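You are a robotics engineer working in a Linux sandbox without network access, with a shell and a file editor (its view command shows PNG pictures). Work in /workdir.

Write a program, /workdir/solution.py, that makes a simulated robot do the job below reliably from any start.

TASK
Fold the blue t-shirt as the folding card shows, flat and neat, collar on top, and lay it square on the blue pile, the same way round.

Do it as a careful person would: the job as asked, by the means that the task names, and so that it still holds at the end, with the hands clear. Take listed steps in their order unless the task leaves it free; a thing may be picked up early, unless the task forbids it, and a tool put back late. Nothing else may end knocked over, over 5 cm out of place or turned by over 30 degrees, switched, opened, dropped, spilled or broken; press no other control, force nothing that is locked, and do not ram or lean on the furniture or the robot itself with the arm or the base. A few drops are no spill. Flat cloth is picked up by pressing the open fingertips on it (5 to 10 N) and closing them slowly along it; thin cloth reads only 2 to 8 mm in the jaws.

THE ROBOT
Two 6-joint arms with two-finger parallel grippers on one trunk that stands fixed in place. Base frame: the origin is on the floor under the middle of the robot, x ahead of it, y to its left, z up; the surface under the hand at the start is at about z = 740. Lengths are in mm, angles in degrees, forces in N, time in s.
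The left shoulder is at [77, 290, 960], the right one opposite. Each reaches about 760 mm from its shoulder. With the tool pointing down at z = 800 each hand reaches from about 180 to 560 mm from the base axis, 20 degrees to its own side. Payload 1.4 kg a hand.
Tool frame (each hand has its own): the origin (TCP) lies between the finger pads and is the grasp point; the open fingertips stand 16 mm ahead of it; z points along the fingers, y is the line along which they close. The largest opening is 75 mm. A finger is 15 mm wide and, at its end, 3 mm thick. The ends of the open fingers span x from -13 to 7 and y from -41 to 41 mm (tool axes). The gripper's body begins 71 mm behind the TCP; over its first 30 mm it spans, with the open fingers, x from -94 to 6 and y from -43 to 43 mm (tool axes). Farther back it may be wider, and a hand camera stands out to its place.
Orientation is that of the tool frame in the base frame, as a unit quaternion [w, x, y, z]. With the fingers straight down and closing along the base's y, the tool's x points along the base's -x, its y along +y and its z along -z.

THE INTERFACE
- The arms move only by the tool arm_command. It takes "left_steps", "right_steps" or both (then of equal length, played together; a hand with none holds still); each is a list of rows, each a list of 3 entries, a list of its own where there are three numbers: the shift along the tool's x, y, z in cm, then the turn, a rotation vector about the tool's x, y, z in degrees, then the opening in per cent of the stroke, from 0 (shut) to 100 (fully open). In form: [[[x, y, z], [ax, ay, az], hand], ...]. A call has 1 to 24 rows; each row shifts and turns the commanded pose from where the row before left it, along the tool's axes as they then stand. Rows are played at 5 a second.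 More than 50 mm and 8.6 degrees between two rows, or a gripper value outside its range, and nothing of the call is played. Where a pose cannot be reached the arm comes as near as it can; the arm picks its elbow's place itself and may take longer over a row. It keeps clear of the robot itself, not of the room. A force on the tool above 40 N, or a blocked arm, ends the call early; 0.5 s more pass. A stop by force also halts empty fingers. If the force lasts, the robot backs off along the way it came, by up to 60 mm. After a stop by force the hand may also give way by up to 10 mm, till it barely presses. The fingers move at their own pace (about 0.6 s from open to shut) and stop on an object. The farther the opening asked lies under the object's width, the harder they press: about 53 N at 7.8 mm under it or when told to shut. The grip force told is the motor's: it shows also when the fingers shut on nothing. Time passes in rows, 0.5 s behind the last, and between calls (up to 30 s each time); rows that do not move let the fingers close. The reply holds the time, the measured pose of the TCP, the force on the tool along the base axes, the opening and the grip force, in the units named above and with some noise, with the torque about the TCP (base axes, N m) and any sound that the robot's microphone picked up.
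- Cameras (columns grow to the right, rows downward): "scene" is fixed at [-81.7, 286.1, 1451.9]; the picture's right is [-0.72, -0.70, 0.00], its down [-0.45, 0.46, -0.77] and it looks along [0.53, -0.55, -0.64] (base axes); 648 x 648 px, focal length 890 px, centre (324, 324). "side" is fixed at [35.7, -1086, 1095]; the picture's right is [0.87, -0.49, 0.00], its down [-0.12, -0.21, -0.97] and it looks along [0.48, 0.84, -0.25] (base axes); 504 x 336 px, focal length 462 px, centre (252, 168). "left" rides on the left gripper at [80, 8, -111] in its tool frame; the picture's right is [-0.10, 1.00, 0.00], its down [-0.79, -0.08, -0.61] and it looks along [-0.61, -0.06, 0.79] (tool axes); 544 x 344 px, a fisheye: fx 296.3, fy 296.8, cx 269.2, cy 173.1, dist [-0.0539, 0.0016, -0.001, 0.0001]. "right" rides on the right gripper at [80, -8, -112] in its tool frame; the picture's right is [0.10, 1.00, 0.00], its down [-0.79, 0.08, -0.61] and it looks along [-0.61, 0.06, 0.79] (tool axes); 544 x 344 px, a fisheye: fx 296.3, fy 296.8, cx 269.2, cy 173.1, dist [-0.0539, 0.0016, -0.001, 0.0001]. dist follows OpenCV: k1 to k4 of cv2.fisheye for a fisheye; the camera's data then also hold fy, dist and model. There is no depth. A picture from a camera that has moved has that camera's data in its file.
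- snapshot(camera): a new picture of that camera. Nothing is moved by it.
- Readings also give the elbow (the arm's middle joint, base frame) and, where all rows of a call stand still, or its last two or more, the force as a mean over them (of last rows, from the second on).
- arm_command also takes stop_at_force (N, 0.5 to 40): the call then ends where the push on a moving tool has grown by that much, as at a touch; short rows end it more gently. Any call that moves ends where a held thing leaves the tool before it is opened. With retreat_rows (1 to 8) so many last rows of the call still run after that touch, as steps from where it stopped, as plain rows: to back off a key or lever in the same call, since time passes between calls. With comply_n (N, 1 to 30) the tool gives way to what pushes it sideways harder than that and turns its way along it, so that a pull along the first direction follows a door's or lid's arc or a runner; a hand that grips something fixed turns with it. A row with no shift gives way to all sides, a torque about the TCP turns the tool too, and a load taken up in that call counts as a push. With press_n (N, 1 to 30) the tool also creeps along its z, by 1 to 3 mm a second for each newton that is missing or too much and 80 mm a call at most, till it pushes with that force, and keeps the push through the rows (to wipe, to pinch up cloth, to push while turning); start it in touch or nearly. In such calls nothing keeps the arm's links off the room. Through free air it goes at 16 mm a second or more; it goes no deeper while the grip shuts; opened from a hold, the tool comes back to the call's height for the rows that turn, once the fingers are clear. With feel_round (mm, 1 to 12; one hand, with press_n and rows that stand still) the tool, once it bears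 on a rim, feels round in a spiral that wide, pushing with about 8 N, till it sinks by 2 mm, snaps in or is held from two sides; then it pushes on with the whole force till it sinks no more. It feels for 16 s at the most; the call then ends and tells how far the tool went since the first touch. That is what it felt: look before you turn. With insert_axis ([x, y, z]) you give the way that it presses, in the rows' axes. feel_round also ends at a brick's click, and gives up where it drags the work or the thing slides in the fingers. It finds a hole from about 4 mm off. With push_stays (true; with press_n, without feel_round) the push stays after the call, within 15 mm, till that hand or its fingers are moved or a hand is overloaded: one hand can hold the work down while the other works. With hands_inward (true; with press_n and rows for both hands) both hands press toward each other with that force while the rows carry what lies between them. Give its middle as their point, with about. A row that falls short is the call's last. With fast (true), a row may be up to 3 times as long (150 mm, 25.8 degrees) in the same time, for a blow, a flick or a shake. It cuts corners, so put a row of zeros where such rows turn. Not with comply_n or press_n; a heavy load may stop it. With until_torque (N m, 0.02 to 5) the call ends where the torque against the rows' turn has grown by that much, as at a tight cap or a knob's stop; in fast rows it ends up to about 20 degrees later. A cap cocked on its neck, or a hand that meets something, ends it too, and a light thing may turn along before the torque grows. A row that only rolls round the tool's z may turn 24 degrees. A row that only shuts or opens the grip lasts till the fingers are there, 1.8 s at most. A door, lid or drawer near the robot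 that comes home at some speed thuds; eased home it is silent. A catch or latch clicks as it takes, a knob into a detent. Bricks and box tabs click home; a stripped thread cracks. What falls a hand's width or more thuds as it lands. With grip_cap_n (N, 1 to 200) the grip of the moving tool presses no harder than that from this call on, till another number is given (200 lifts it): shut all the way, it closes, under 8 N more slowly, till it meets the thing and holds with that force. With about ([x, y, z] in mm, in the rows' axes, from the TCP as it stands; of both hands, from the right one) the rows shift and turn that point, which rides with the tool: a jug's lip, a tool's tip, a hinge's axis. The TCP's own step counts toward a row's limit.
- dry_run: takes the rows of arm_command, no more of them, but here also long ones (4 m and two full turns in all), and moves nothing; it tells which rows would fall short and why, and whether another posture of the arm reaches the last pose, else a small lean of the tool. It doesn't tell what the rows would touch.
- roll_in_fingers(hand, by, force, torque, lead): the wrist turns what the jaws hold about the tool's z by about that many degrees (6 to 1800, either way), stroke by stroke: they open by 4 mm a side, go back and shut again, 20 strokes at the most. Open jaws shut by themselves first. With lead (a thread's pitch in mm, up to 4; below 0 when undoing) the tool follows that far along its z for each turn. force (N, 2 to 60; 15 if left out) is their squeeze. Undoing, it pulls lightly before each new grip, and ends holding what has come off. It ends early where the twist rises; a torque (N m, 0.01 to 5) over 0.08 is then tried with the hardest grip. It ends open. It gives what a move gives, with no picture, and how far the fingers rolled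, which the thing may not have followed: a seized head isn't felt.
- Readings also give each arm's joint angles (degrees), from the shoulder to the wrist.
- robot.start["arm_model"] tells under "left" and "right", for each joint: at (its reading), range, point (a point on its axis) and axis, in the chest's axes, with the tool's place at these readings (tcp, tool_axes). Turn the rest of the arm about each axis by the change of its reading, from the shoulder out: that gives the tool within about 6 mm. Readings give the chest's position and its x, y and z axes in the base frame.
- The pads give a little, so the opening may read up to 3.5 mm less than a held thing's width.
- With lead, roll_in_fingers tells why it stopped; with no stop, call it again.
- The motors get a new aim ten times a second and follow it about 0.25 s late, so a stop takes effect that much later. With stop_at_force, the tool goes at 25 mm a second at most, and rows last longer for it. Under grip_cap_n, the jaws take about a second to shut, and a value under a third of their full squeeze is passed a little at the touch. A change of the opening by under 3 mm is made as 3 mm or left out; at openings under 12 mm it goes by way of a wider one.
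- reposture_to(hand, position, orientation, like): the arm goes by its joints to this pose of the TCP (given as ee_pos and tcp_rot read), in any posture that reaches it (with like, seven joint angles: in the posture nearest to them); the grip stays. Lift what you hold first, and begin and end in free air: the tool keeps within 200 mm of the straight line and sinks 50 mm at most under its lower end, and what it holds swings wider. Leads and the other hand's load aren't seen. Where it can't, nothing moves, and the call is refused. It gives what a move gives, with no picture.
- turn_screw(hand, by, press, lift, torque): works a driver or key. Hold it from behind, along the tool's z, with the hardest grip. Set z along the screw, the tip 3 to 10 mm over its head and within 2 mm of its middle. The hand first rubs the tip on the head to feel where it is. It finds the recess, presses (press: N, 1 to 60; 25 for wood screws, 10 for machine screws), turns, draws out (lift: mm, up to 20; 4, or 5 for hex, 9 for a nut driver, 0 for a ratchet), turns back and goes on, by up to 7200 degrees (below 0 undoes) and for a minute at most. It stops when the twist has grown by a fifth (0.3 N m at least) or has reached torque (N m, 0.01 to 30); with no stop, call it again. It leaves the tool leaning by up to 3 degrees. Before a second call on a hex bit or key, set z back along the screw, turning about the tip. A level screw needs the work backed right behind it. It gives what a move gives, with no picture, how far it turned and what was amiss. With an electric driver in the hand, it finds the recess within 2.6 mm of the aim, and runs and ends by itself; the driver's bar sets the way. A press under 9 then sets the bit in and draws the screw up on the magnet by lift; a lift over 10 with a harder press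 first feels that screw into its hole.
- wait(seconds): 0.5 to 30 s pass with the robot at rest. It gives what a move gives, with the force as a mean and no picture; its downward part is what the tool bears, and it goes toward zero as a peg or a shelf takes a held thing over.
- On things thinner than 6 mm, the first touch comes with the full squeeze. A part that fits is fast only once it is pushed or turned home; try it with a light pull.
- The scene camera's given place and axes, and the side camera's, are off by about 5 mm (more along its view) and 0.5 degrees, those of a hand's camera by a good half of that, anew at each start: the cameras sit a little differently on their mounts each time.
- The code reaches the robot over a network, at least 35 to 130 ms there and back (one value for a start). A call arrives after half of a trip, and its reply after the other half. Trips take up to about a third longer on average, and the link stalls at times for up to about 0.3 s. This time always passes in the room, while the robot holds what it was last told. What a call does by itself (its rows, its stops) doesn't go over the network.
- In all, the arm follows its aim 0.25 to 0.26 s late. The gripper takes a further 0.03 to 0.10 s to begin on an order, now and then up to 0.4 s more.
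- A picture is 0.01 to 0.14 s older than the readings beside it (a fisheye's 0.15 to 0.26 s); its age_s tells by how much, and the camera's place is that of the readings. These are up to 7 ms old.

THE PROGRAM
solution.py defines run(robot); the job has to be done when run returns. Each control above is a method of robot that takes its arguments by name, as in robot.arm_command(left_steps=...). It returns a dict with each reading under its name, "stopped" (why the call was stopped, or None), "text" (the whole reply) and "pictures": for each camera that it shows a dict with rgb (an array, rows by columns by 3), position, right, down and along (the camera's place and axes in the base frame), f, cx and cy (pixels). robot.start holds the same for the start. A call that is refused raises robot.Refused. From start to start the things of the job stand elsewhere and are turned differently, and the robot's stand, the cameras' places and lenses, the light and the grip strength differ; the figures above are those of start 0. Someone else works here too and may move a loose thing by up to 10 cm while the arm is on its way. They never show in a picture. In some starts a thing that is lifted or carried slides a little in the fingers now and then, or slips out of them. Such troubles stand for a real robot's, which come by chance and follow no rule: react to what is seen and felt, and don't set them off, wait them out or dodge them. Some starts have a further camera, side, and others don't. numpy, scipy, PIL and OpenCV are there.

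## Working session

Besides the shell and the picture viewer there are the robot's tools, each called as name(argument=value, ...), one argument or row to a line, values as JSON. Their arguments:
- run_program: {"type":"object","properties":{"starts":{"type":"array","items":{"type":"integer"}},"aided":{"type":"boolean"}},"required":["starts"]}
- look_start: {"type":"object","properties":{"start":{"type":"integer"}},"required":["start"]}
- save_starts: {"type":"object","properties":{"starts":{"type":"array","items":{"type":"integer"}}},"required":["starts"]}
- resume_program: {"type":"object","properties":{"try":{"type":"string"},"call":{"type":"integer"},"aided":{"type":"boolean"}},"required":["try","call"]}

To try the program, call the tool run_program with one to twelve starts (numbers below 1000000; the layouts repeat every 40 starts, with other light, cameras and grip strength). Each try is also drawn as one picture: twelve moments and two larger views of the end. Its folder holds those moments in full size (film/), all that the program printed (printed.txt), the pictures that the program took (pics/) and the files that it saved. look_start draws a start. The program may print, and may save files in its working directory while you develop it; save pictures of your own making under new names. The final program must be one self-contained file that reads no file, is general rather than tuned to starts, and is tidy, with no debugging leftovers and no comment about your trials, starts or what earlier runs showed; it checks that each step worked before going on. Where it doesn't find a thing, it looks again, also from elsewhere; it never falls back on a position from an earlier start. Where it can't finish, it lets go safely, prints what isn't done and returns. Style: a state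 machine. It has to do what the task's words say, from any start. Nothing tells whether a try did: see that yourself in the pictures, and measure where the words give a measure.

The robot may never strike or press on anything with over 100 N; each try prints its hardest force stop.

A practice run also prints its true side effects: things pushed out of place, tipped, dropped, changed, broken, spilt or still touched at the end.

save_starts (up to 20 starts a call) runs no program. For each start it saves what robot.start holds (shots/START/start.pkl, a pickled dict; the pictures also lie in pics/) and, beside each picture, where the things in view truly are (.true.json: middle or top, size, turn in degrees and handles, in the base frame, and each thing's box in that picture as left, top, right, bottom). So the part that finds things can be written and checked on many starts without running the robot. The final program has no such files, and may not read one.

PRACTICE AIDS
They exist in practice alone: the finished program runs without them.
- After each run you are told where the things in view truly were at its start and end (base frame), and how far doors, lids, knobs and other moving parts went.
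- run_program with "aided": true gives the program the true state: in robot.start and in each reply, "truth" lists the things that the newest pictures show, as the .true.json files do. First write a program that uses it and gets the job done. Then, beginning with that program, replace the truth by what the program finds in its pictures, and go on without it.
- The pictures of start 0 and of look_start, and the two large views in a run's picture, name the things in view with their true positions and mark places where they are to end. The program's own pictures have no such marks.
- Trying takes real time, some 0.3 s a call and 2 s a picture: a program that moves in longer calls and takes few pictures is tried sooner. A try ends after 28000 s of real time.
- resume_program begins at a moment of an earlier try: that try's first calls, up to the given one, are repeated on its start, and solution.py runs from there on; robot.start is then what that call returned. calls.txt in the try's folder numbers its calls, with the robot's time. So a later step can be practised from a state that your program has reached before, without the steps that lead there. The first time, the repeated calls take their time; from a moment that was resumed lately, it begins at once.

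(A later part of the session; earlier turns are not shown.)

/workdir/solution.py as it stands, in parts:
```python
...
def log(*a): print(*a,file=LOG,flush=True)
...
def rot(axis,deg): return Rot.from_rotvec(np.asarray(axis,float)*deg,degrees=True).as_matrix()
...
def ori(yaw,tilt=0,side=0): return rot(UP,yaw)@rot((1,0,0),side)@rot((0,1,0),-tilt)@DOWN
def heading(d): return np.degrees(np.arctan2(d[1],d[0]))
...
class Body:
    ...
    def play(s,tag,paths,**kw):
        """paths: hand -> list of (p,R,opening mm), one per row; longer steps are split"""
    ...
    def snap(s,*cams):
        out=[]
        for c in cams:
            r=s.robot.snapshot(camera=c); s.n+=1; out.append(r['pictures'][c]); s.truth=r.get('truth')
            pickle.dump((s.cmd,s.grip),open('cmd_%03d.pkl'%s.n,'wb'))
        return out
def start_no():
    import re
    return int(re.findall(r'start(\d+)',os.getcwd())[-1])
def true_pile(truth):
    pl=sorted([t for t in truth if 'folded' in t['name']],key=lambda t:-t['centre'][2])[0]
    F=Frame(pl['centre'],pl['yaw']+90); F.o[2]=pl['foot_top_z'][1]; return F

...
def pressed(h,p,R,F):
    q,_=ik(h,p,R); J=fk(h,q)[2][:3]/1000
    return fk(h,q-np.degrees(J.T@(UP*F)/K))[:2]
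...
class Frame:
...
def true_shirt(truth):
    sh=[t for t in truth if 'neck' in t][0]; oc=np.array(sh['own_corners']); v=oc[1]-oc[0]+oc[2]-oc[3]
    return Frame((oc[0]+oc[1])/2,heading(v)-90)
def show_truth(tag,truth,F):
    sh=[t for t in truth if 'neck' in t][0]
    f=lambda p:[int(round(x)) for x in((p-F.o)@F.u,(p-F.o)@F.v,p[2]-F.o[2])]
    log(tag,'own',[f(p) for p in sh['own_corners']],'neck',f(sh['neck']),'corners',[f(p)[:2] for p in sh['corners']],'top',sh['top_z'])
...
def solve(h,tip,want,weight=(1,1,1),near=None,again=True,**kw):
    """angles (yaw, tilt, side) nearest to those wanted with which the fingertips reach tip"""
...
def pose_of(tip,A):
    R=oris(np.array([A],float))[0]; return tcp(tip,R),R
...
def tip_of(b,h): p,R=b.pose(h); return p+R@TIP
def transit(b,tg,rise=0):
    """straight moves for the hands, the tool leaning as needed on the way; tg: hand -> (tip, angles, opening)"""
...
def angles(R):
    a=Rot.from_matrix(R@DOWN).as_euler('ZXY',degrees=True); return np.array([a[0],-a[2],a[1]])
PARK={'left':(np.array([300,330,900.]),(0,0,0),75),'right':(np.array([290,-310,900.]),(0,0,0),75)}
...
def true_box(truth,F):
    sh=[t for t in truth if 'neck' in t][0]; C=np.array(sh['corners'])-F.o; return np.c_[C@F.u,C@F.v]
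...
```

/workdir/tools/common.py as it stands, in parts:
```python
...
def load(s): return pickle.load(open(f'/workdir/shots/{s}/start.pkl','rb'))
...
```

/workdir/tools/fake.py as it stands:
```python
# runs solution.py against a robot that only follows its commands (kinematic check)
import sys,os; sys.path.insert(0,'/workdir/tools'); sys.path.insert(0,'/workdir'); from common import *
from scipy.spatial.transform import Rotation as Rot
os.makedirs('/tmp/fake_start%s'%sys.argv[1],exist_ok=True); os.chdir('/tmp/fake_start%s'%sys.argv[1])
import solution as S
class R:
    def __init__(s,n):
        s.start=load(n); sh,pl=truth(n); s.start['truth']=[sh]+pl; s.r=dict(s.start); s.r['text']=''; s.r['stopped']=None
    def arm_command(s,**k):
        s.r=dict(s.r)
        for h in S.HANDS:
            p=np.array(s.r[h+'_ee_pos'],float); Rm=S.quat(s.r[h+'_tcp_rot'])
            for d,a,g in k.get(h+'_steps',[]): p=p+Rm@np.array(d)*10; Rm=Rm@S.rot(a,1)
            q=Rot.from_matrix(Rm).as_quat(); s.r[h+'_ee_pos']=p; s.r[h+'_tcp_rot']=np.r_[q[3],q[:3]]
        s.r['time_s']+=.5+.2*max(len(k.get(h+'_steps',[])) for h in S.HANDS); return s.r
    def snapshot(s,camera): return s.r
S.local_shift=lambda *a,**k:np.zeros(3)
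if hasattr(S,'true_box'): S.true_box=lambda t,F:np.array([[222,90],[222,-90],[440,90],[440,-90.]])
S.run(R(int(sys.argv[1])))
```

View /workdir/v/a.png

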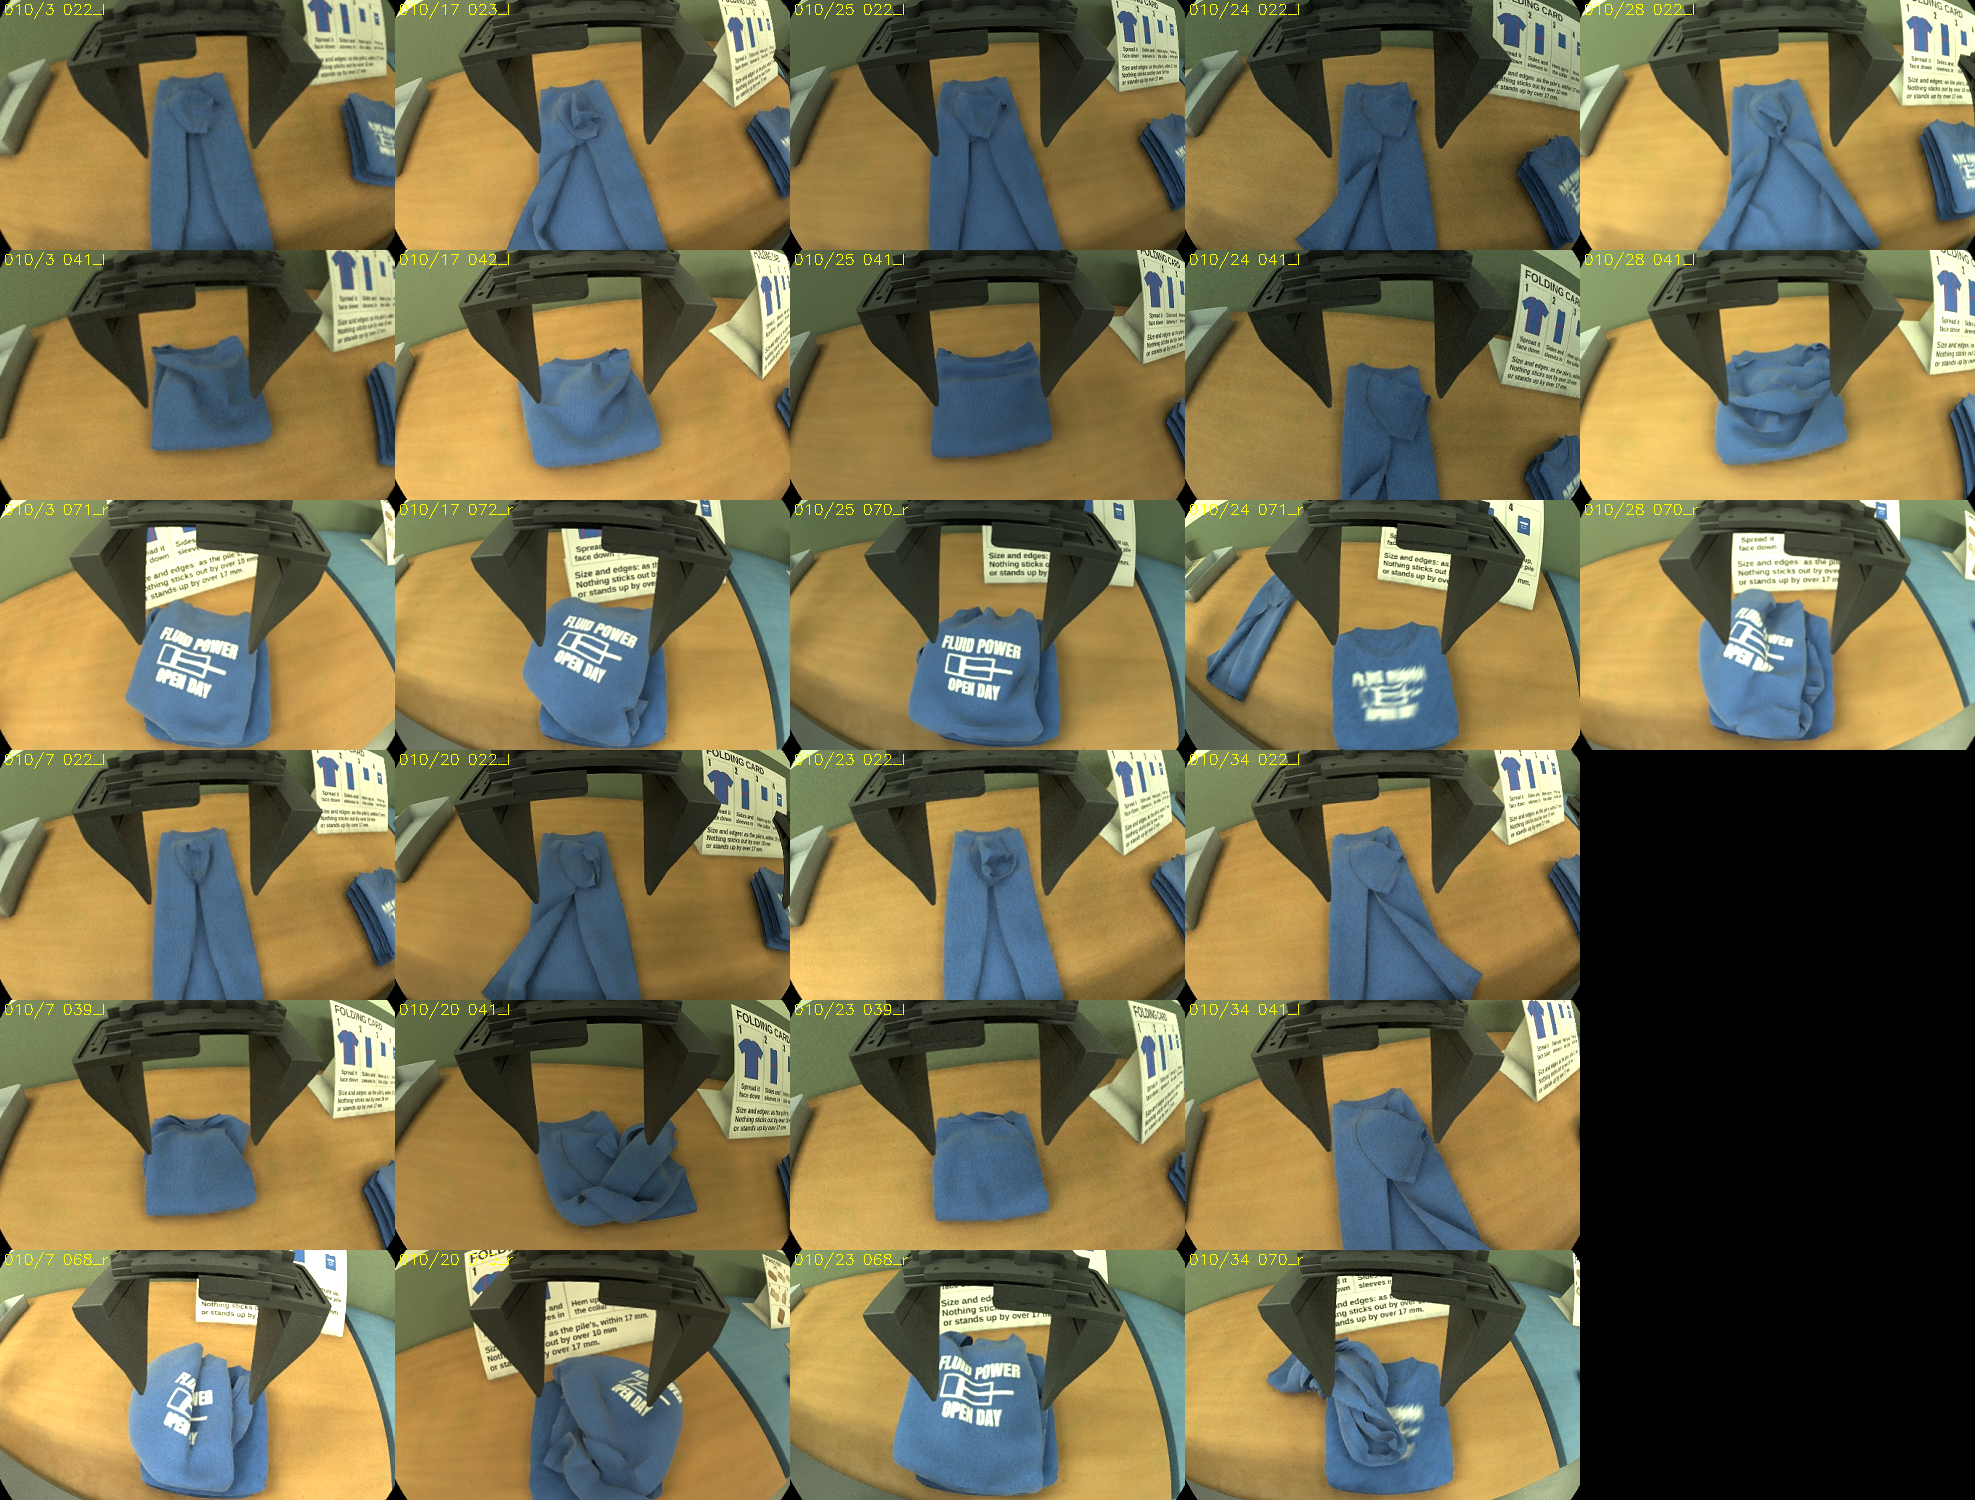

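```bash
cd /workdir; grep -h '^pile' runs/010_start{3,25,23,7}/log.txt | sed 's/, /,/g'; grep -A100 '^up' runs/010_start23/log.txt | grep -v 'miss\|transit' | cut -c1-120;  for s in 23 25 7; do python3 - <<E
import cv2,numpy as np,glob
fs=sorted(glob.glob('/workdir/runs/010_start$s/pics/*.png')); print([f.split('/')[-1][:5] for f in fs[-14:]])
E
done; CTR=360,-380,880 RAD=230 python3 tools/rows.py v/a.png 300 010_start23:r-6f,r-5f,r-4f,r-3f 010_start23:s-3,s-2,s-1,r-2f,l-1f 010_start25:s-3,s-2,s-1,r-2f,l-1f 010_start7:s-3,s-2,s-1,r-2f,l-1f
```

```text
pile own [[78,103,-25],[79,-32,9],[27,51,30],[15,-18,23]] neck [99,-3,2] corners [[86,-78],[101,96],[-66,111],[-111,-43]] top 848.0
pile own [[61,99,7],[67,-24,13],[6,83,24],[-4,11,19]] neck [96,13,13] corners [[-99,-55],[91,-51],[96,75],[-91,115]] top 848.0
pile own [[73,47,2],[44,-53,4],[15,72,19],[39,-12,12]] neck [108,14,9] corners [[-114,-56],[106,-56],[114,72],[-90,96]] top 848.0
pile own [[115,77,-17],[60,-56,18],[29,65,15],[70,120,-61]] neck [97,44,4] corners [[-105,-33],[104,-24],[123,120],[-80,79]] top 851.0
up own [[389, -15, 9], [394, 27, 14], [316, -42, 25], [332, 19, 20]] neck [426, -8, 3] corners [[420, -86], [430, 65], [
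right [84.3  1.5 -5.5] -3
#34 hover t53.7 real357 | r [421 42 804] e[-2 -1 9] r[ 0 0 -0] F[-1 -1 2] g44.1 
   local [-1.1 22.8  0.3] 290
#36 down t55.2 real371 | r [421 66 762] e[16 12 43] r[ 2 -4 1] F[0 1 3] g44.1 stopped in row 3 (right hand): the force o
   RESYNC
#38 close t57.0 real408 | r [426 65 762] e[20 10 39] r[ 2 -5 1] F[ 2 2 11] g6.4 
#40 lift t59.5 real474 | r [ 500 50 1031] e[ -9 -1 -27] r[-1 5 -0] F[ 0 1 -2] g6.1 
top [-84.  -0.  30.] -64.37609467502386
#44 swing t63.2 real596 | r [ 458 -162 1049] e[-2 -4 -9] r[-2 2 1] F[5 0 2] g5.8 
#45 swing t66.3 real660 | r [ 403 -415 1054] e[ 1 -6 -1] r[-3 0 1] F[ 0 -0 0] g5.2 
#49 lay t68.5 real694 | r [ 275 -423 946] e[-1 -1 -4] r[ 1 3 -1] F[ 2 -3 1] g5.2 
#52 lay t71.4 real733 | r [ 214 -432 834] e[10 1 6] r[ 0 -3 -2] F[0 0 7] g5.2 
#54 release t73.3 real760 | r [ 183 -436 848] e[ 9 0 -40] r[ 0 -0 -1] F[ 2 -0 0] g34.2 
    ["right hand out of reach, approached as far as the arm can: row 5 (row 5: the arm would meet the robot's body; shor
pile own [[73, 47, 2], [44, -53, 4], [15, 72, 19], [39, -12, 12]] neck [108, 14, 9] corners [[-114, -56], [106, -56], [1
['044_r', '046_r', '048_r', '051_r', '052_s', '053_l', '057_r', '058_s', '059_l', '061_r', '062_s', '064_r', '068_r', '069_s']
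['046_r', '049_r', '051_r', '053_r', '054_s', '055_l', '059_r', '060_s', '061_l', '063_r', '064_s', '066_r', '070_r', '071_s']
['044_r', '046_r', '048_r', '051_r', '052_s', '053_l', '057_r', '058_s', '059_l', '061_r', '062_s', '064_r', '068_r', '069_s']
```

View /workdir/v/a.png

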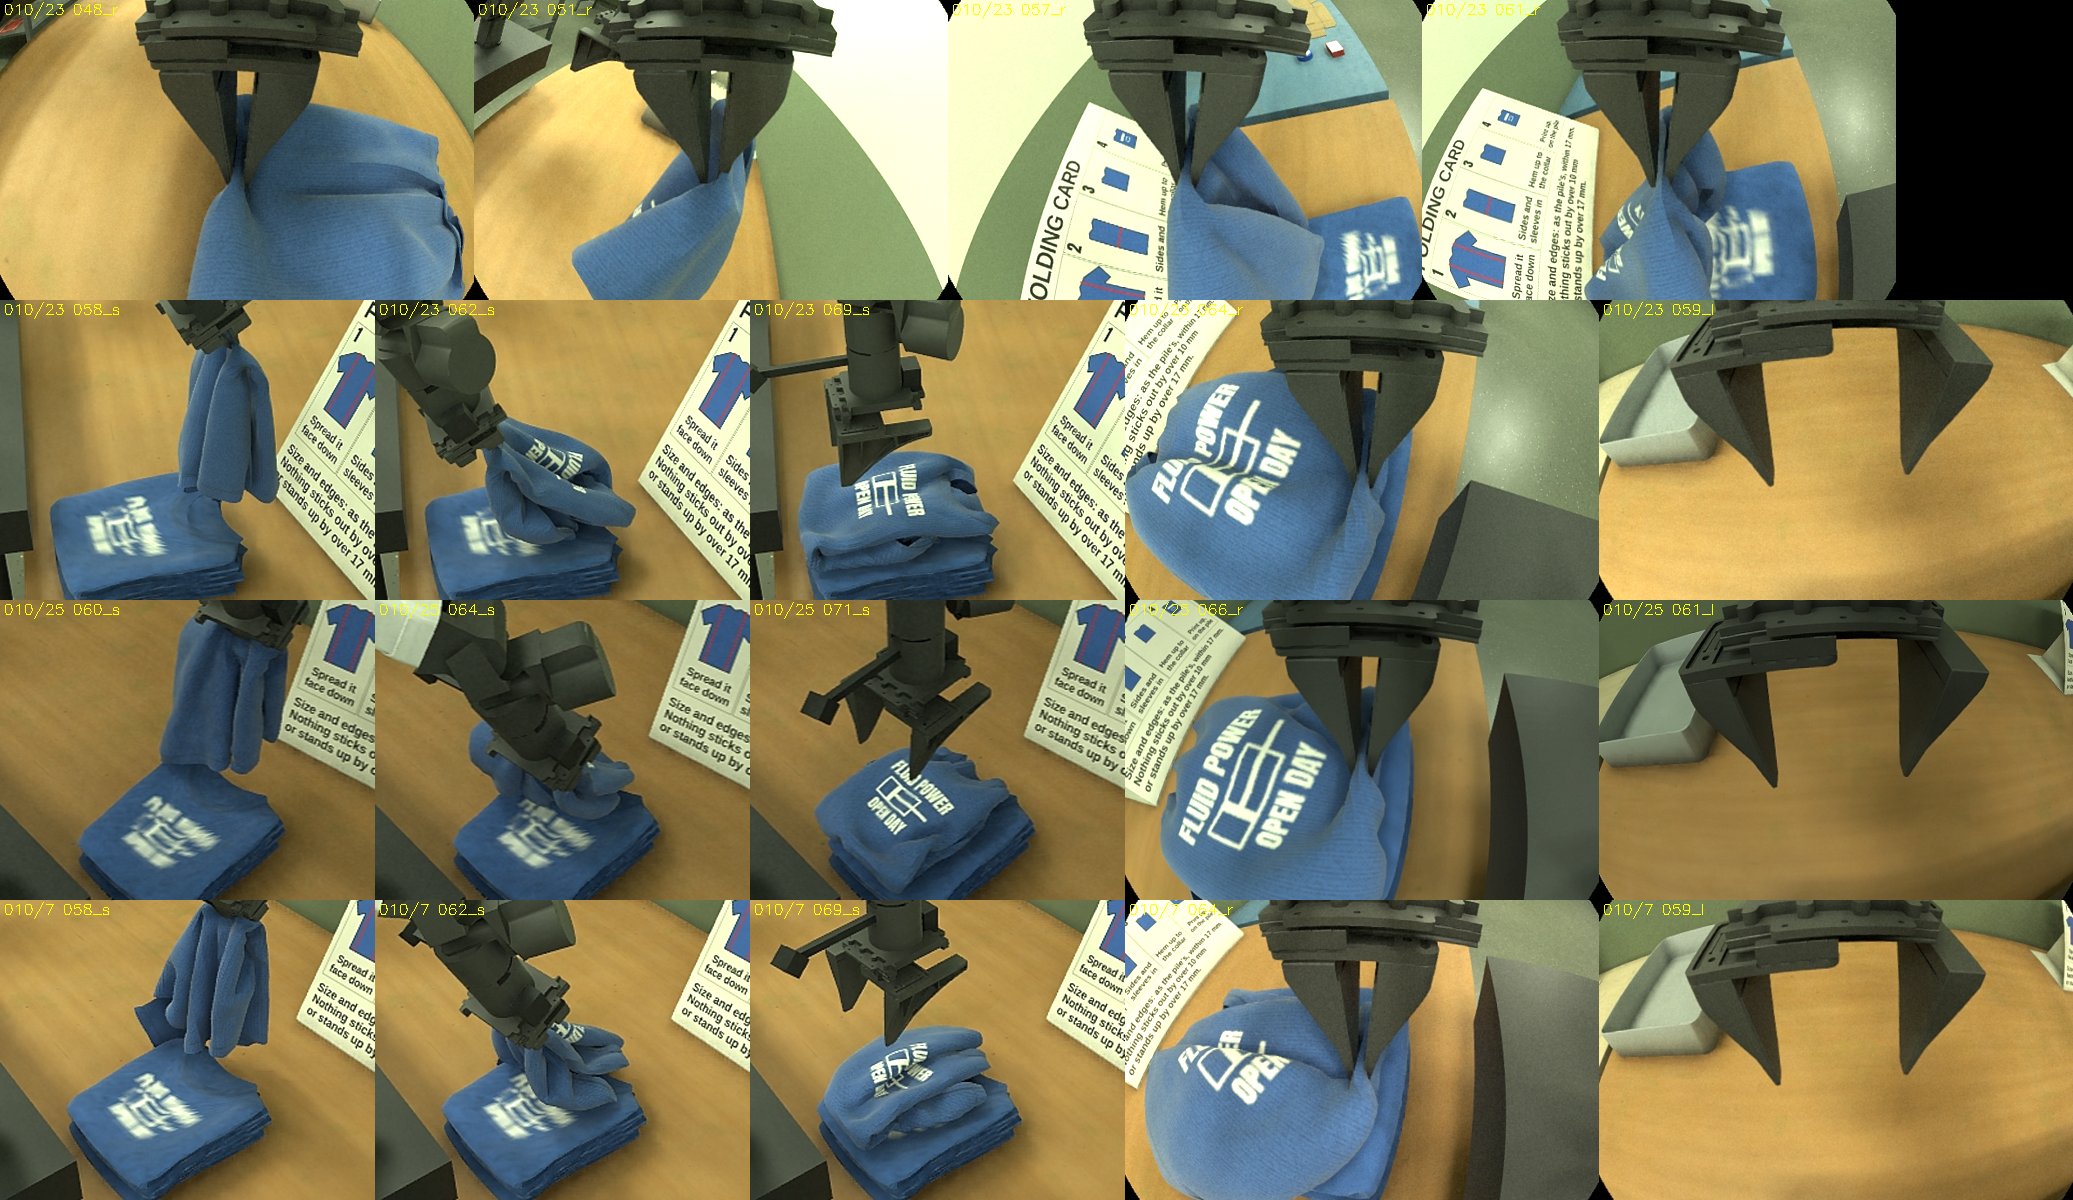

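```bash
cd /workdir; python3 tools/rows.py v/a.png 340 010_start3:l3f,r3f+010_start23:r3f 010_start3:l4f,l5f,l6f 010_start23:r4f,r5f,r6f; ls runs/010_start3/pics/*.png | xargs -n1 basename | tr '\n' ' '; cat runs/010_start23/calls.txt | cut -c1-60 | sed -n '15,45p'
```

```text
000_left.png 000_right.png 000_scene.png 000_side.png 004_right.png 015_left.png 022_left.png 026_left.png 027_right.png 029_left.png 030_right.png 032_left.png 034_right.png 036_left.png 037_right.png 041_left.png 046_right.png 049_right.png 052_right.png 054_right.png 055_scene.png 056_left.png 060_right.png 061_scene.png 062_left.png 064_right.png 065_scene.png 067_right.png 071_right.png 072_scene.png 15 24.7 s arm_command
16 26.5 s arm_command
17 28.8 s arm_command
18 28.8 s snapshot
19 30.8 s arm_command
20 34.0 s arm_command
21 35.2 s arm_command
22 35.2 s snapshot
23 36.4 s arm_command
24 36.5 s snapshot
25 38.2 s arm_command
26 38.3 s snapshot
27 42.4 s arm_command
28 42.4 s snapshot
29 44.2 s arm_command
30 47.5 s arm_command
31 47.5 s snapshot
32 49.5 s arm_command
33 52.7 s arm_command
34 53.7 s arm_command
35 53.8 s snapshot
36 55.2 s arm_command
37 55.2 s snapshot
38 57.0 s arm_command
39 57.1 s snapshot
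40 59.5 s arm_command
41 59.5 s snapshot
42 59.6 s snapshot
43 59.6 s snapshot
44 63.2 s arm_command
45 66.3 s arm_command
```

View /workdir/v/a.png

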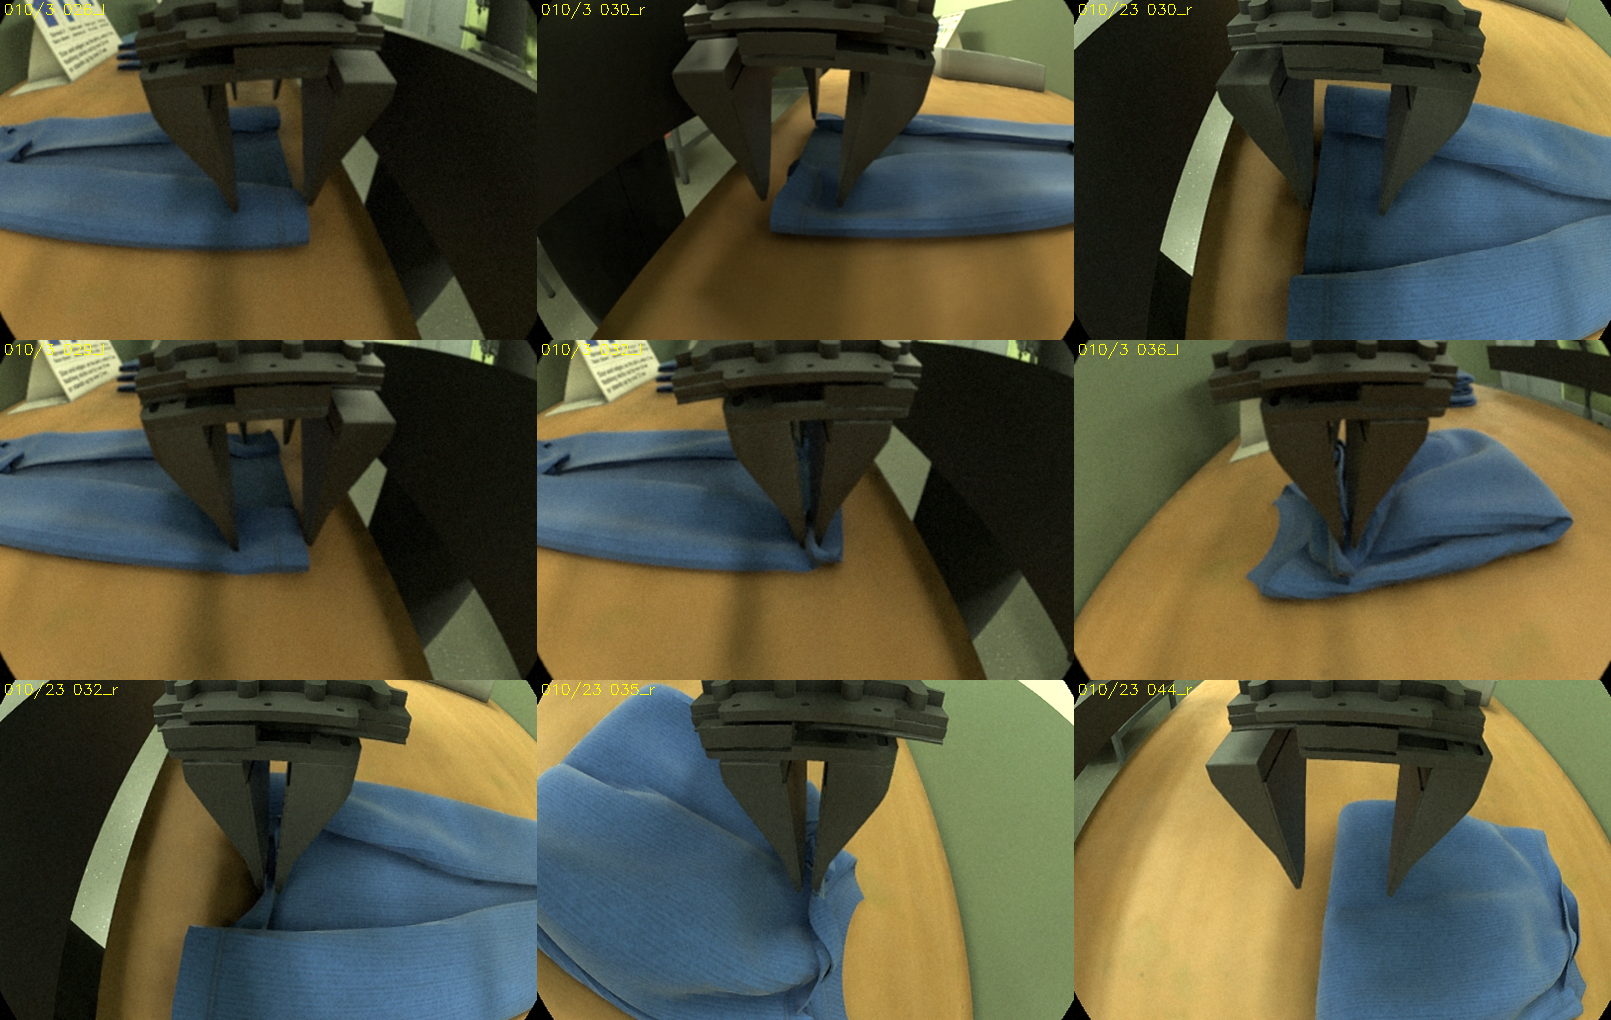

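```bash
cd /workdir; cat > src/lib4.py <<'E'
import glob,re
def run_no(): return int(re.findall(r'runs/(\d+)',os.getcwd())[0]) if 'runs' in os.getcwd() else int(os.environ.get('RUN',0))
def resume(robot,src,call):
    b=Body(robot); st=start_no(); log('cwd',os.getcwd())
    if 'runs' in os.getcwd(): b.cmd,b.grip=pickle.load(open('/workdir/runs/%s_start%d/cmd_%03d.pkl'%(src,st,call),'rb'))
    b.n=call; th={}
    for f in glob.glob('/workdir/shots/%d/pics/*.true.json'%st):
        import json
        for t in json.load(open(f))['things']: th[(t['name'],tuple(t['centre']))]=t
    b.truth=robot.start['truth']
    return b,true_shirt(list(th.values())),true_pile(list(th.values()))
def bundle(b,F):
    """frame at the middle of the bundle, half length, half width"""
    C=true_box(b.truth,F); C=C[np.argsort(C[:,0])]; n,f=C[:2].mean(0),C[2:].mean(0); w=(np.ptp(C[:2,1])+np.ptp(C[2:,1]))/4
    return Frame(F(*(n+f)/2),F.ang+heading(f-n)),np.linalg.norm(f-n)/2,w
def follow(b,tag,h,pts,wt=(3,1,1),**kw):
    """pts: (tip, wanted angles, opening)"""
    path=[]; A=angles(b.cmd[h][1])
    for tip,want,g in pts: A,t=solve(h,tip,want,wt,near=A if np.abs(A-want).max()>12 else want); path.append((*pose_of(tip,A),g))
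    if t>3: log('   trouble',t)
    b.play(tag,{h:path},**kw)
def grab(b,h,c,yaw,w,F=9,shift=np.zeros(3),top=45,nc=6):
    A,t=solve(h,c-UP*10,(yaw,0,0),(4,1,3)); log(h,A,round(t))
    transit(b,{h:(c+UP*(top+40),A,w)}); b.play('hover',{h:[(*pose_of(c+UP*top,A),w)]*2}); err=(tip_of(b,h)-c)*[1,1,0]
    at=lambda g,z,f:(*pressed(h,*pose_of(c-err+UP*z+shift*(1-g/w),A),f),g)
    b.play('down',{h:[at(w,20,0),at(w,8,0),at(w,6,F/2),at(w,6,F)]}); b.snap(h)
    b.play('close',{h:[at(g,6,F) for g in np.linspace(w,0,nc+1)[1:]]+[at(0,6,F)]}); b.snap(h)
    return tip_of(b,h),A
def final_views(b,Pl):
    h='right'; transit(b,{h:(Pl(-40,0,190),solve(h,Pl(-40,0,190),(Pl.ang,-15,0))[0],75)}); b.snap(h); show_truth('pile',b.truth,Pl); b.snap('scene')
    log('mid',[t['centre'] for t in b.truth if 'neck' in t])
def slide(b,h,B,T,F=4,w=75,at=(0,0)):
    c=B(*at); A,t=solve(h,c,(B.ang+(60 if h=='right' else -60),0,0),(.3,2,4)); log(h,A,round(t)); dy=A[0]-B.ang
    transit(b,{h:(c+UP*90,A,w)}); P=lambda c,A,z,f:(*pressed(h,*pose_of(c+UP*z,A),f),w)
    b.play('down',{h:[P(c,A,45,0),P(c,A,28,0),P(c,A,14,0),P(c,A,12,F)]}); b.snap(h); path=[]
    for a in np.linspace(0,1,19)[1:]:
        s=(1-np.cos(np.pi*a))/2; G=Frame(B.o+s*(T.o-B.o),B.ang+s*(T.ang-B.ang)); A=solve(h,G(*at),(G.ang+dy,0,0),(4,2,4),near=A)[0]; path.append(P(G(*at),A,12,F))
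    b.play('slide',{h:path}); b.snap(h); b.play('up',{h:[P(T(*at),A,40,0),P(T(*at),A,80,0)]})
E
cat > src/e8.py <<'E'
def hang(b,F,Pl,tilt=30,far=110,arc=.5,w=44,ins=32,endtilt=30,n=12):
    B,L,W=bundle(b,F); h='right'; transit(b,{'left':PARK['left']})
    tip0,A=grab(b,h,B(-L+ins-w/2,0),B.ang+90,w); H=2*L
    follow(b,'lift',h,[(tip0+B.u*80*(1-np.cos(a*np.pi/2))+UP*300*a,A,0) for a in np.linspace(0,1,10)[1:]]); t0=tip0+B.u*80+UP*300
    top=Pl(far,0,H+20); R=lambda y,t:angles(rot(Pl.v,-t)@ori(y))
    follow(b,'swing',h,[(t0+(top-t0)*a,R(A[0]+(Pl.ang-90-A[0])*a,tilt),0) for a in np.linspace(0,1,24)[1:]]); b.snap('scene'); pts=[]
    for a in np.linspace(0,1,n+1):
        s,c=np.sin(a*np.pi/2),np.cos(a*np.pi/2); pts.append((Pl(far+(-98-far)*(arc*s+(1-arc)*a),0,14+(H-14)*(arc*c+(1-arc)*(1-a))),R(Pl.ang-90,tilt+a*(endtilt-tilt)),0))
    follow(b,'lay',h,pts); b.snap('scene'); tip,A=pts[-1][:2]
    follow(b,'release',h,[(tip-Pl.u*a+UP*z,A,g) for a,z,g in((0,0,12),(2,0,24),(8,3,34),(14,20,34),(10,70,34))]); final_views(b,Pl)
def page(b,F,Pl,gap=25,w=56,ins=42,k=.9,roll=0):
    B,L,W=bundle(b,F); h='right'; transit(b,{'left':PARK['left']})
    T=Frame(Pl(15,95+gap+W),Pl.ang); slide(b,h,B,T)
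    transit(b,{h:(T(-40,0,220),solve(h,T(-40,0,220),(T.ang,-10,0))[0],75)}); b.snap(h); show_truth('staged',b.truth,T)
    B,L,W=bundle(b,T); tip0,A=grab(b,h,B(0,W-ins+w/2),B.ang,w); hinge=B(0,-W); r=2*W-20; end=Pl(0,-W+16,16); pts=[]
    for a in np.linspace(0,1,11)[1:]:
        t=a*np.radians(125); pts.append((hinge+B.v*r*np.cos(t)+UP*(15+k*r*np.sin(t)),(B.ang+a*(Pl.ang-B.ang),0,roll*a),0))
    p=pts[-1][0]; follow(b,'turn',h,pts); b.snap('scene'); pts=[]
    for a in np.linspace(0,1,11)[1:]:
        q=p+(end-p)*a; q[2]=p[2]+(end[2]-p[2])*(1-(1-a)**1.5); pts.append((q,(Pl.ang,0,roll),0))
    follow(b,'drag',h,pts); b.snap('scene',h)
    follow(b,'release',h,[(end-Pl.v*a+UP*z,(Pl.ang,0,roll),g) for a,z,g in((0,0,14),(2,0,28),(8,3,40),(18,20,40),(20,70,40))]); final_views(b,Pl)
def run(robot):
    b,F,Pl=resume(robot,'010',31)
    [lambda:page(b,F,Pl),lambda:hang(b,F,Pl,tilt=0,endtilt=30),lambda:hang(b,F,Pl,tilt=60,endtilt=40,far=140,arc=1),lambda:page(b,F,Pl,roll=30)][(run_no()-11)%4]()
E
cat src/lib[01234].py src/e8.py > solution.py; for r in 11 12 13; do RUN=$r python3 tools/fake.py 23 | grep -v "miss\|''" | grep  'end\|^left\|^right\|reach\|top\|trouble\|Err'| cut -c1-110 ; done
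```

```text
right [52.8 23.5 -1.5] 0
staged own [[-93, 121, 3], [-25, 448, 3], [331, 462, 4], [229, -33, 4]] neck [367, 196, 3] corners [[229, -33]
right [ 6.  25.5  1.5] 0
pile own [[-78, 331, -60], [-10, 658, -60], [346, 672, -59], [244, 177, -59]] neck [382, 406, -60] corners [[2
right [84.3  7.   0. ] -1
   trouble 4.414615067606363
pile own [[-78, 331, -60], [-10, 658, -60], [346, 672, -59], [244, 177, -59]] neck [382, 406, -60] corners [[2
right [84.3  7.   0. ] -1
pile own [[-78, 331, -60], [-10, 658, -60], [346, 672, -59], [244, 177, -59]] neck [382, 406, -60] corners [[2
```

resume_program(
  try="010_start23",
  call=31,
  aided=true,
)

```text
start 23: the program ran to its end; ended at 82 s after 24 calls; force stops 0; side effects: none; picture: runs/011_start23/film.png
truly, at the start (base frame, mm): blue t-shirt middle [435.0, 44.0, 742.0], its own corners (two of the hem, then the upper outer ends) [[188.0, -99.0, 742.0], [221.0, 233.0, 742.0], [574.0, 284.0, 743.0], [524.0, -218.0, 743.0]], the middle of its top edge [637.0, 24.0, 742.0], 100% lying open; folded blue t-shirt middle [300.0, -420.0, 792.0], turned -84.0 degrees; folded blue t-shirt middle [313.0, -416.0, 771.0], turned -83.0 degrees; folded blue t-shirt middle [306.0, -413.0, 750.0], turned -85.0 degrees
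truly, at the end (base frame, mm): blue t-shirt middle [294.0, -409.0, 819.0], its own corners (two of the hem, then the upper outer ends) [[394.0, -365.0, 813.0], [371.0, -466.0, 809.0], [306.0, -368.0, 823.0], [312.0, -417.0, 815.0]], the middle of its top edge [408.0, -395.0, 805.0], 26% lying open; folded blue t-shirt middle [300.0, -436.0, 792.0], turned -86.0 degrees; folded blue t-shirt middle [313.0, -416.0, 771.0], turned -83.0 degrees; folded blue t-shirt middle [306.0, -413.0, 750.0], turned -85.0 degrees; folding card middle [630.0, -473.0, 873.0], turned -73.0 degrees
```

resume_program(
  try="010_start23",
  call=31,
  aided=true,
)

```text
start 23: the program ran to its end; ended at 77 s after 17 calls; force stops 0; side effects: none; picture: runs/012_start23/film.png
truly, at the start (base frame, mm): blue t-shirt middle [435.0, 44.0, 742.0], its own corners (two of the hem, then the upper outer ends) [[188.0, -99.0, 742.0], [221.0, 233.0, 742.0], [574.0, 284.0, 743.0], [524.0, -218.0, 743.0]], the middle of its top edge [637.0, 24.0, 742.0], 100% lying open; folded blue t-shirt middle [300.0, -420.0, 792.0], turned -84.0 degrees; folded blue t-shirt middle [313.0, -416.0, 771.0], turned -83.0 degrees; folded blue t-shirt middle [306.0, -413.0, 750.0], turned -85.0 degrees
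truly, at the end (base frame, mm): blue t-shirt middle [277.0, -422.0, 819.0], its own corners (two of the hem, then the upper outer ends) [[356.0, -360.0, 807.0], [347.0, -501.0, 806.0], [287.0, -370.0, 811.0], [327.0, -442.0, 819.0]], the middle of its top edge [404.0, -417.0, 804.0], 28% lying open; folded blue t-shirt middle [300.0, -420.0, 792.0], turned -84.0 degrees; folded blue t-shirt middle [313.0, -416.0, 771.0], turned -83.0 degrees; folded blue t-shirt middle [306.0, -413.0, 750.0], turned -85.0 degrees; folding card middle [630.0, -473.0, 873.0], turned -73.0 degrees
```

resume_program(
  try="010_start23",
  call=31,
  aided=true,
)

```text
start 23: the program ran to its end; ended at 81 s after 17 calls; force stops 0; side effects: lab shirt is still touched; picture: runs/013_start23/film.png
truly, at the start (base frame, mm): blue t-shirt middle [435.0, 44.0, 742.0], its own corners (two of the hem, then the upper outer ends) [[188.0, -99.0, 742.0], [221.0, 233.0, 742.0], [574.0, 284.0, 743.0], [524.0, -218.0, 743.0]], the middle of its top edge [637.0, 24.0, 742.0], 100% lying open; folded blue t-shirt middle [300.0, -420.0, 792.0], turned -84.0 degrees; folded blue t-shirt middle [313.0, -416.0, 771.0], turned -83.0 degrees; folded blue t-shirt middle [306.0, -413.0, 750.0], turned -85.0 degrees
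truly, at the end (base frame, mm): blue t-shirt middle [263.0, -441.0, 822.0], its own corners (two of the hem, then the upper outer ends) [[317.0, -389.0, 808.0], [343.0, -506.0, 809.0], [255.0, -417.0, 811.0], [312.0, -444.0, 831.0]], the middle of its top edge [389.0, -424.0, 804.0], 25% lying open; folded blue t-shirt middle [300.0, -420.0, 792.0], turned -84.0 degrees; folded blue t-shirt middle [313.0, -416.0, 771.0], turned -83.0 degrees; folded blue t-shirt middle [306.0, -413.0, 750.0], turned -85.0 degrees; folding card middle [630.0, -473.0, 873.0], turned -73.0 degrees
```

```bash
cd /workdir; ls runs | tail -4; for d in runs/01[123]*; do echo == $d; grep -v 'transit' $d/log.txt | cut -c1-190; done
```

```text
010_start7
011_start23
012_start23
013_start23
== runs/011_start23
cwd /workdir/runs/011_start23
right [51.9 21.   0. ] -1
#34 down t53.7 real8 | r [511 24 768] e[ 5 8 21] r[ 1 -2 -0] F[1 0 3] g75.1 
#36 slide t58.0 real48 | r [ 300 -210 766] e[8 9 3] r[ 1 -1 -0] F[4 2 2] g75.1 
#38 up t59.0 real57 | r [ 301 -213 832] e[ 6 8 -3] r[ 2 -1 0] F[ 0 -0 -1] g75.1 
staged own [[86, 6, 9], [90, 45, 13], [14, -26, 21], [30, 37, 20]] neck [125, 14, 3] corners [[-86, -69], [122, -64], [127, 86], [-95, 95]] top 782.0
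right [5.5 0.  0. ] -24
#42 hover t63.8 real65 | r [ 302 -144 804] e[-2 -1 4] r[0 0 0] F[-0 0 0] g56.0 
#43 down t65.2 real71 | r [ 304 -143 766] e[ 1 3 16] r[1 0 0] F[-1 -0 10] g56.0 
#45 close t72.2 real122 | r [ 305 -150 764] e[ 2 -3 15] r[-1 -0 0] F[ 0 -1 10] g8.7 
#47 turn t75.0 real145 | r [ 317 -361 872] e[-8 3 0] r[-0 1 -2] F[-3 1 -0] g8.1 
#49 drag t77.7 real167 | r [ 300 -474 836] e[-6 9 2] r[ 1 1 -1] F[-3 3 1] g8.4 
#52 release t80.1 real189 | r [ 311 -500 895] e[ 2 2 -9] r[ 0 -0 -0] F[ 0 1 -0] g40.3 
pile own [[99, 45, 11], [66, -53, 7], [11, 51, 21], [12, 2, 13]] neck [110, 14, 3] corners [[69, -94], [125, 82], [-68, 99], [-99, -51]] top 867.0
mid [[294.0, -409.0, 819.0]]
== runs/012_start23
cwd /workdir/runs/012_start23
right [81.9  5.   0. ] -1
#34 hover t53.6 real5 | r [423 41 803] e[-3 -1 3] r[-0 -0 -0] F[-4 -5 -1] g44.1 
#35 down t55.0 real12 | r [423 44 761] e[ 8 10 33] r[ 2 -3 -0] F[-2 -2 7] g43.8 
#37 close t57.3 real34 | r [429 44 762] e[14 10 34] r[ 2 -4 -0] F[-0 -0 4] g15.1 stopped in row 4 (right hand): the held thing left the tool; the commanded pose is now the measured one
   RESYNC
#39 lift t59.8 real62 | r [ 494 24 1037] e[ -7 -3 -22] r[-2 4 -1] F[-1 -2 -3] g4.1 
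#40 swing t63.7 real96 | r [ 470 -142 1044] e[ 5 -0 -13] r[-2 1 2] F[ 2 -0 -0] g3.8 
#41 swing t67.5 real123 | r [ 412 -411 1044] e[ 5 -3 -7] r[-1 1 2] F[ 5 -1 2] g3.8 
#43 lay t71.4 real165 | r [ 210 -429 834] e[6 2 2] r[ 1 -2 0] F[-2 2 2] g3.8 
#45 release t73.9 real202 | r [ 182 -434 893] e[-5 -2 -8] r[-1 3 -2] F[ 1 -0 -2] g34.5 
pile own [[62, 54, 5], [38, -85, 4], [-8, 51, 9], [25, -25, 17]] neck [104, -8, 2] corners [[-117, -80], [121, -60], [106, 77], [-110, 78]] top 853.0
mid [[277.0, -422.0, 819.0]]
== runs/013_start23
cwd /workdir/runs/013_start23
right [81.9  5.   0. ] -1
#34 hover t53.6 real7 | r [423 41 803] e[-2 -1 3] r[-0 -1 -0] F[-5 -5 -1] g44.1 
#35 down t55.0 real19 | r [424 44 761] e[ 9 10 32] r[ 1 -3 -0] F[-0 -0 9] g43.8 
#37 close t62.2 real82 | r [429 43 761] e[14 10 32] r[ 2 -4 -0] F[-3 -3 7] g6.1 
#39 lift t64.9 real106 | r [ 497 21 1038] e[ -5 -5 -20] r[-2 3 -1] F[-0 -2 -1] g5.8 
#40 swing t68.2 real130 | r [ 463 -163 1042] e[-1 -4 -7] r[-3 2 0] F[3 2 2] g5.2 
#41 swing t71.4 real151 | r [ 422 -409 1031] e[ -4 -2 -12] r[-2 1 -1] F[-1 2 -2] g4.9 
#43 lay t74.8 real176 | r [ 217 -431 916] e[14 -1 84] r[ 5 -50 -2] F[ 1 -1 2] g3.5 
    ["right hand out of reach, approached as far as the arm can: row 10 (row 10: the arm would meet the robot's body; short by 9.0 mm and 1.0 degrees)"]
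   RESYNC
#45 release t77.4 real220 | r [ 184 -436 840] e[ 1 1 -57] r[14 5 12] F[-0 1 1] g33.9 stopped in row 10 (right hand): the arm was blocked (arm near the robot's body); the commanded pose is no
   RESYNC
pile own [[20, 29, 6], [34, -90, 7], [-44, 8, 9], [9, -25, 29]] neck [88, -13, 2] corners [[-120, -89], [108, -47], [85, 66], [-135, 28]] top 855.0
mid [[263.0, -441.0, 822.0]]
```

```bash
cd /workdir; CTR=330,-350,830 RAD=220 python3 tools/rows.py v/a.png 290 011_start23:r-7f,r-6f,r-5f,r-4f 011_start23:s-3,s-2,s-1,r-1f,r-2f 012_start23:s-3,s-2,s-1,r-1f 013_start23:s-3,s-2,s-1,r-1f
```

```text
(no output)
```

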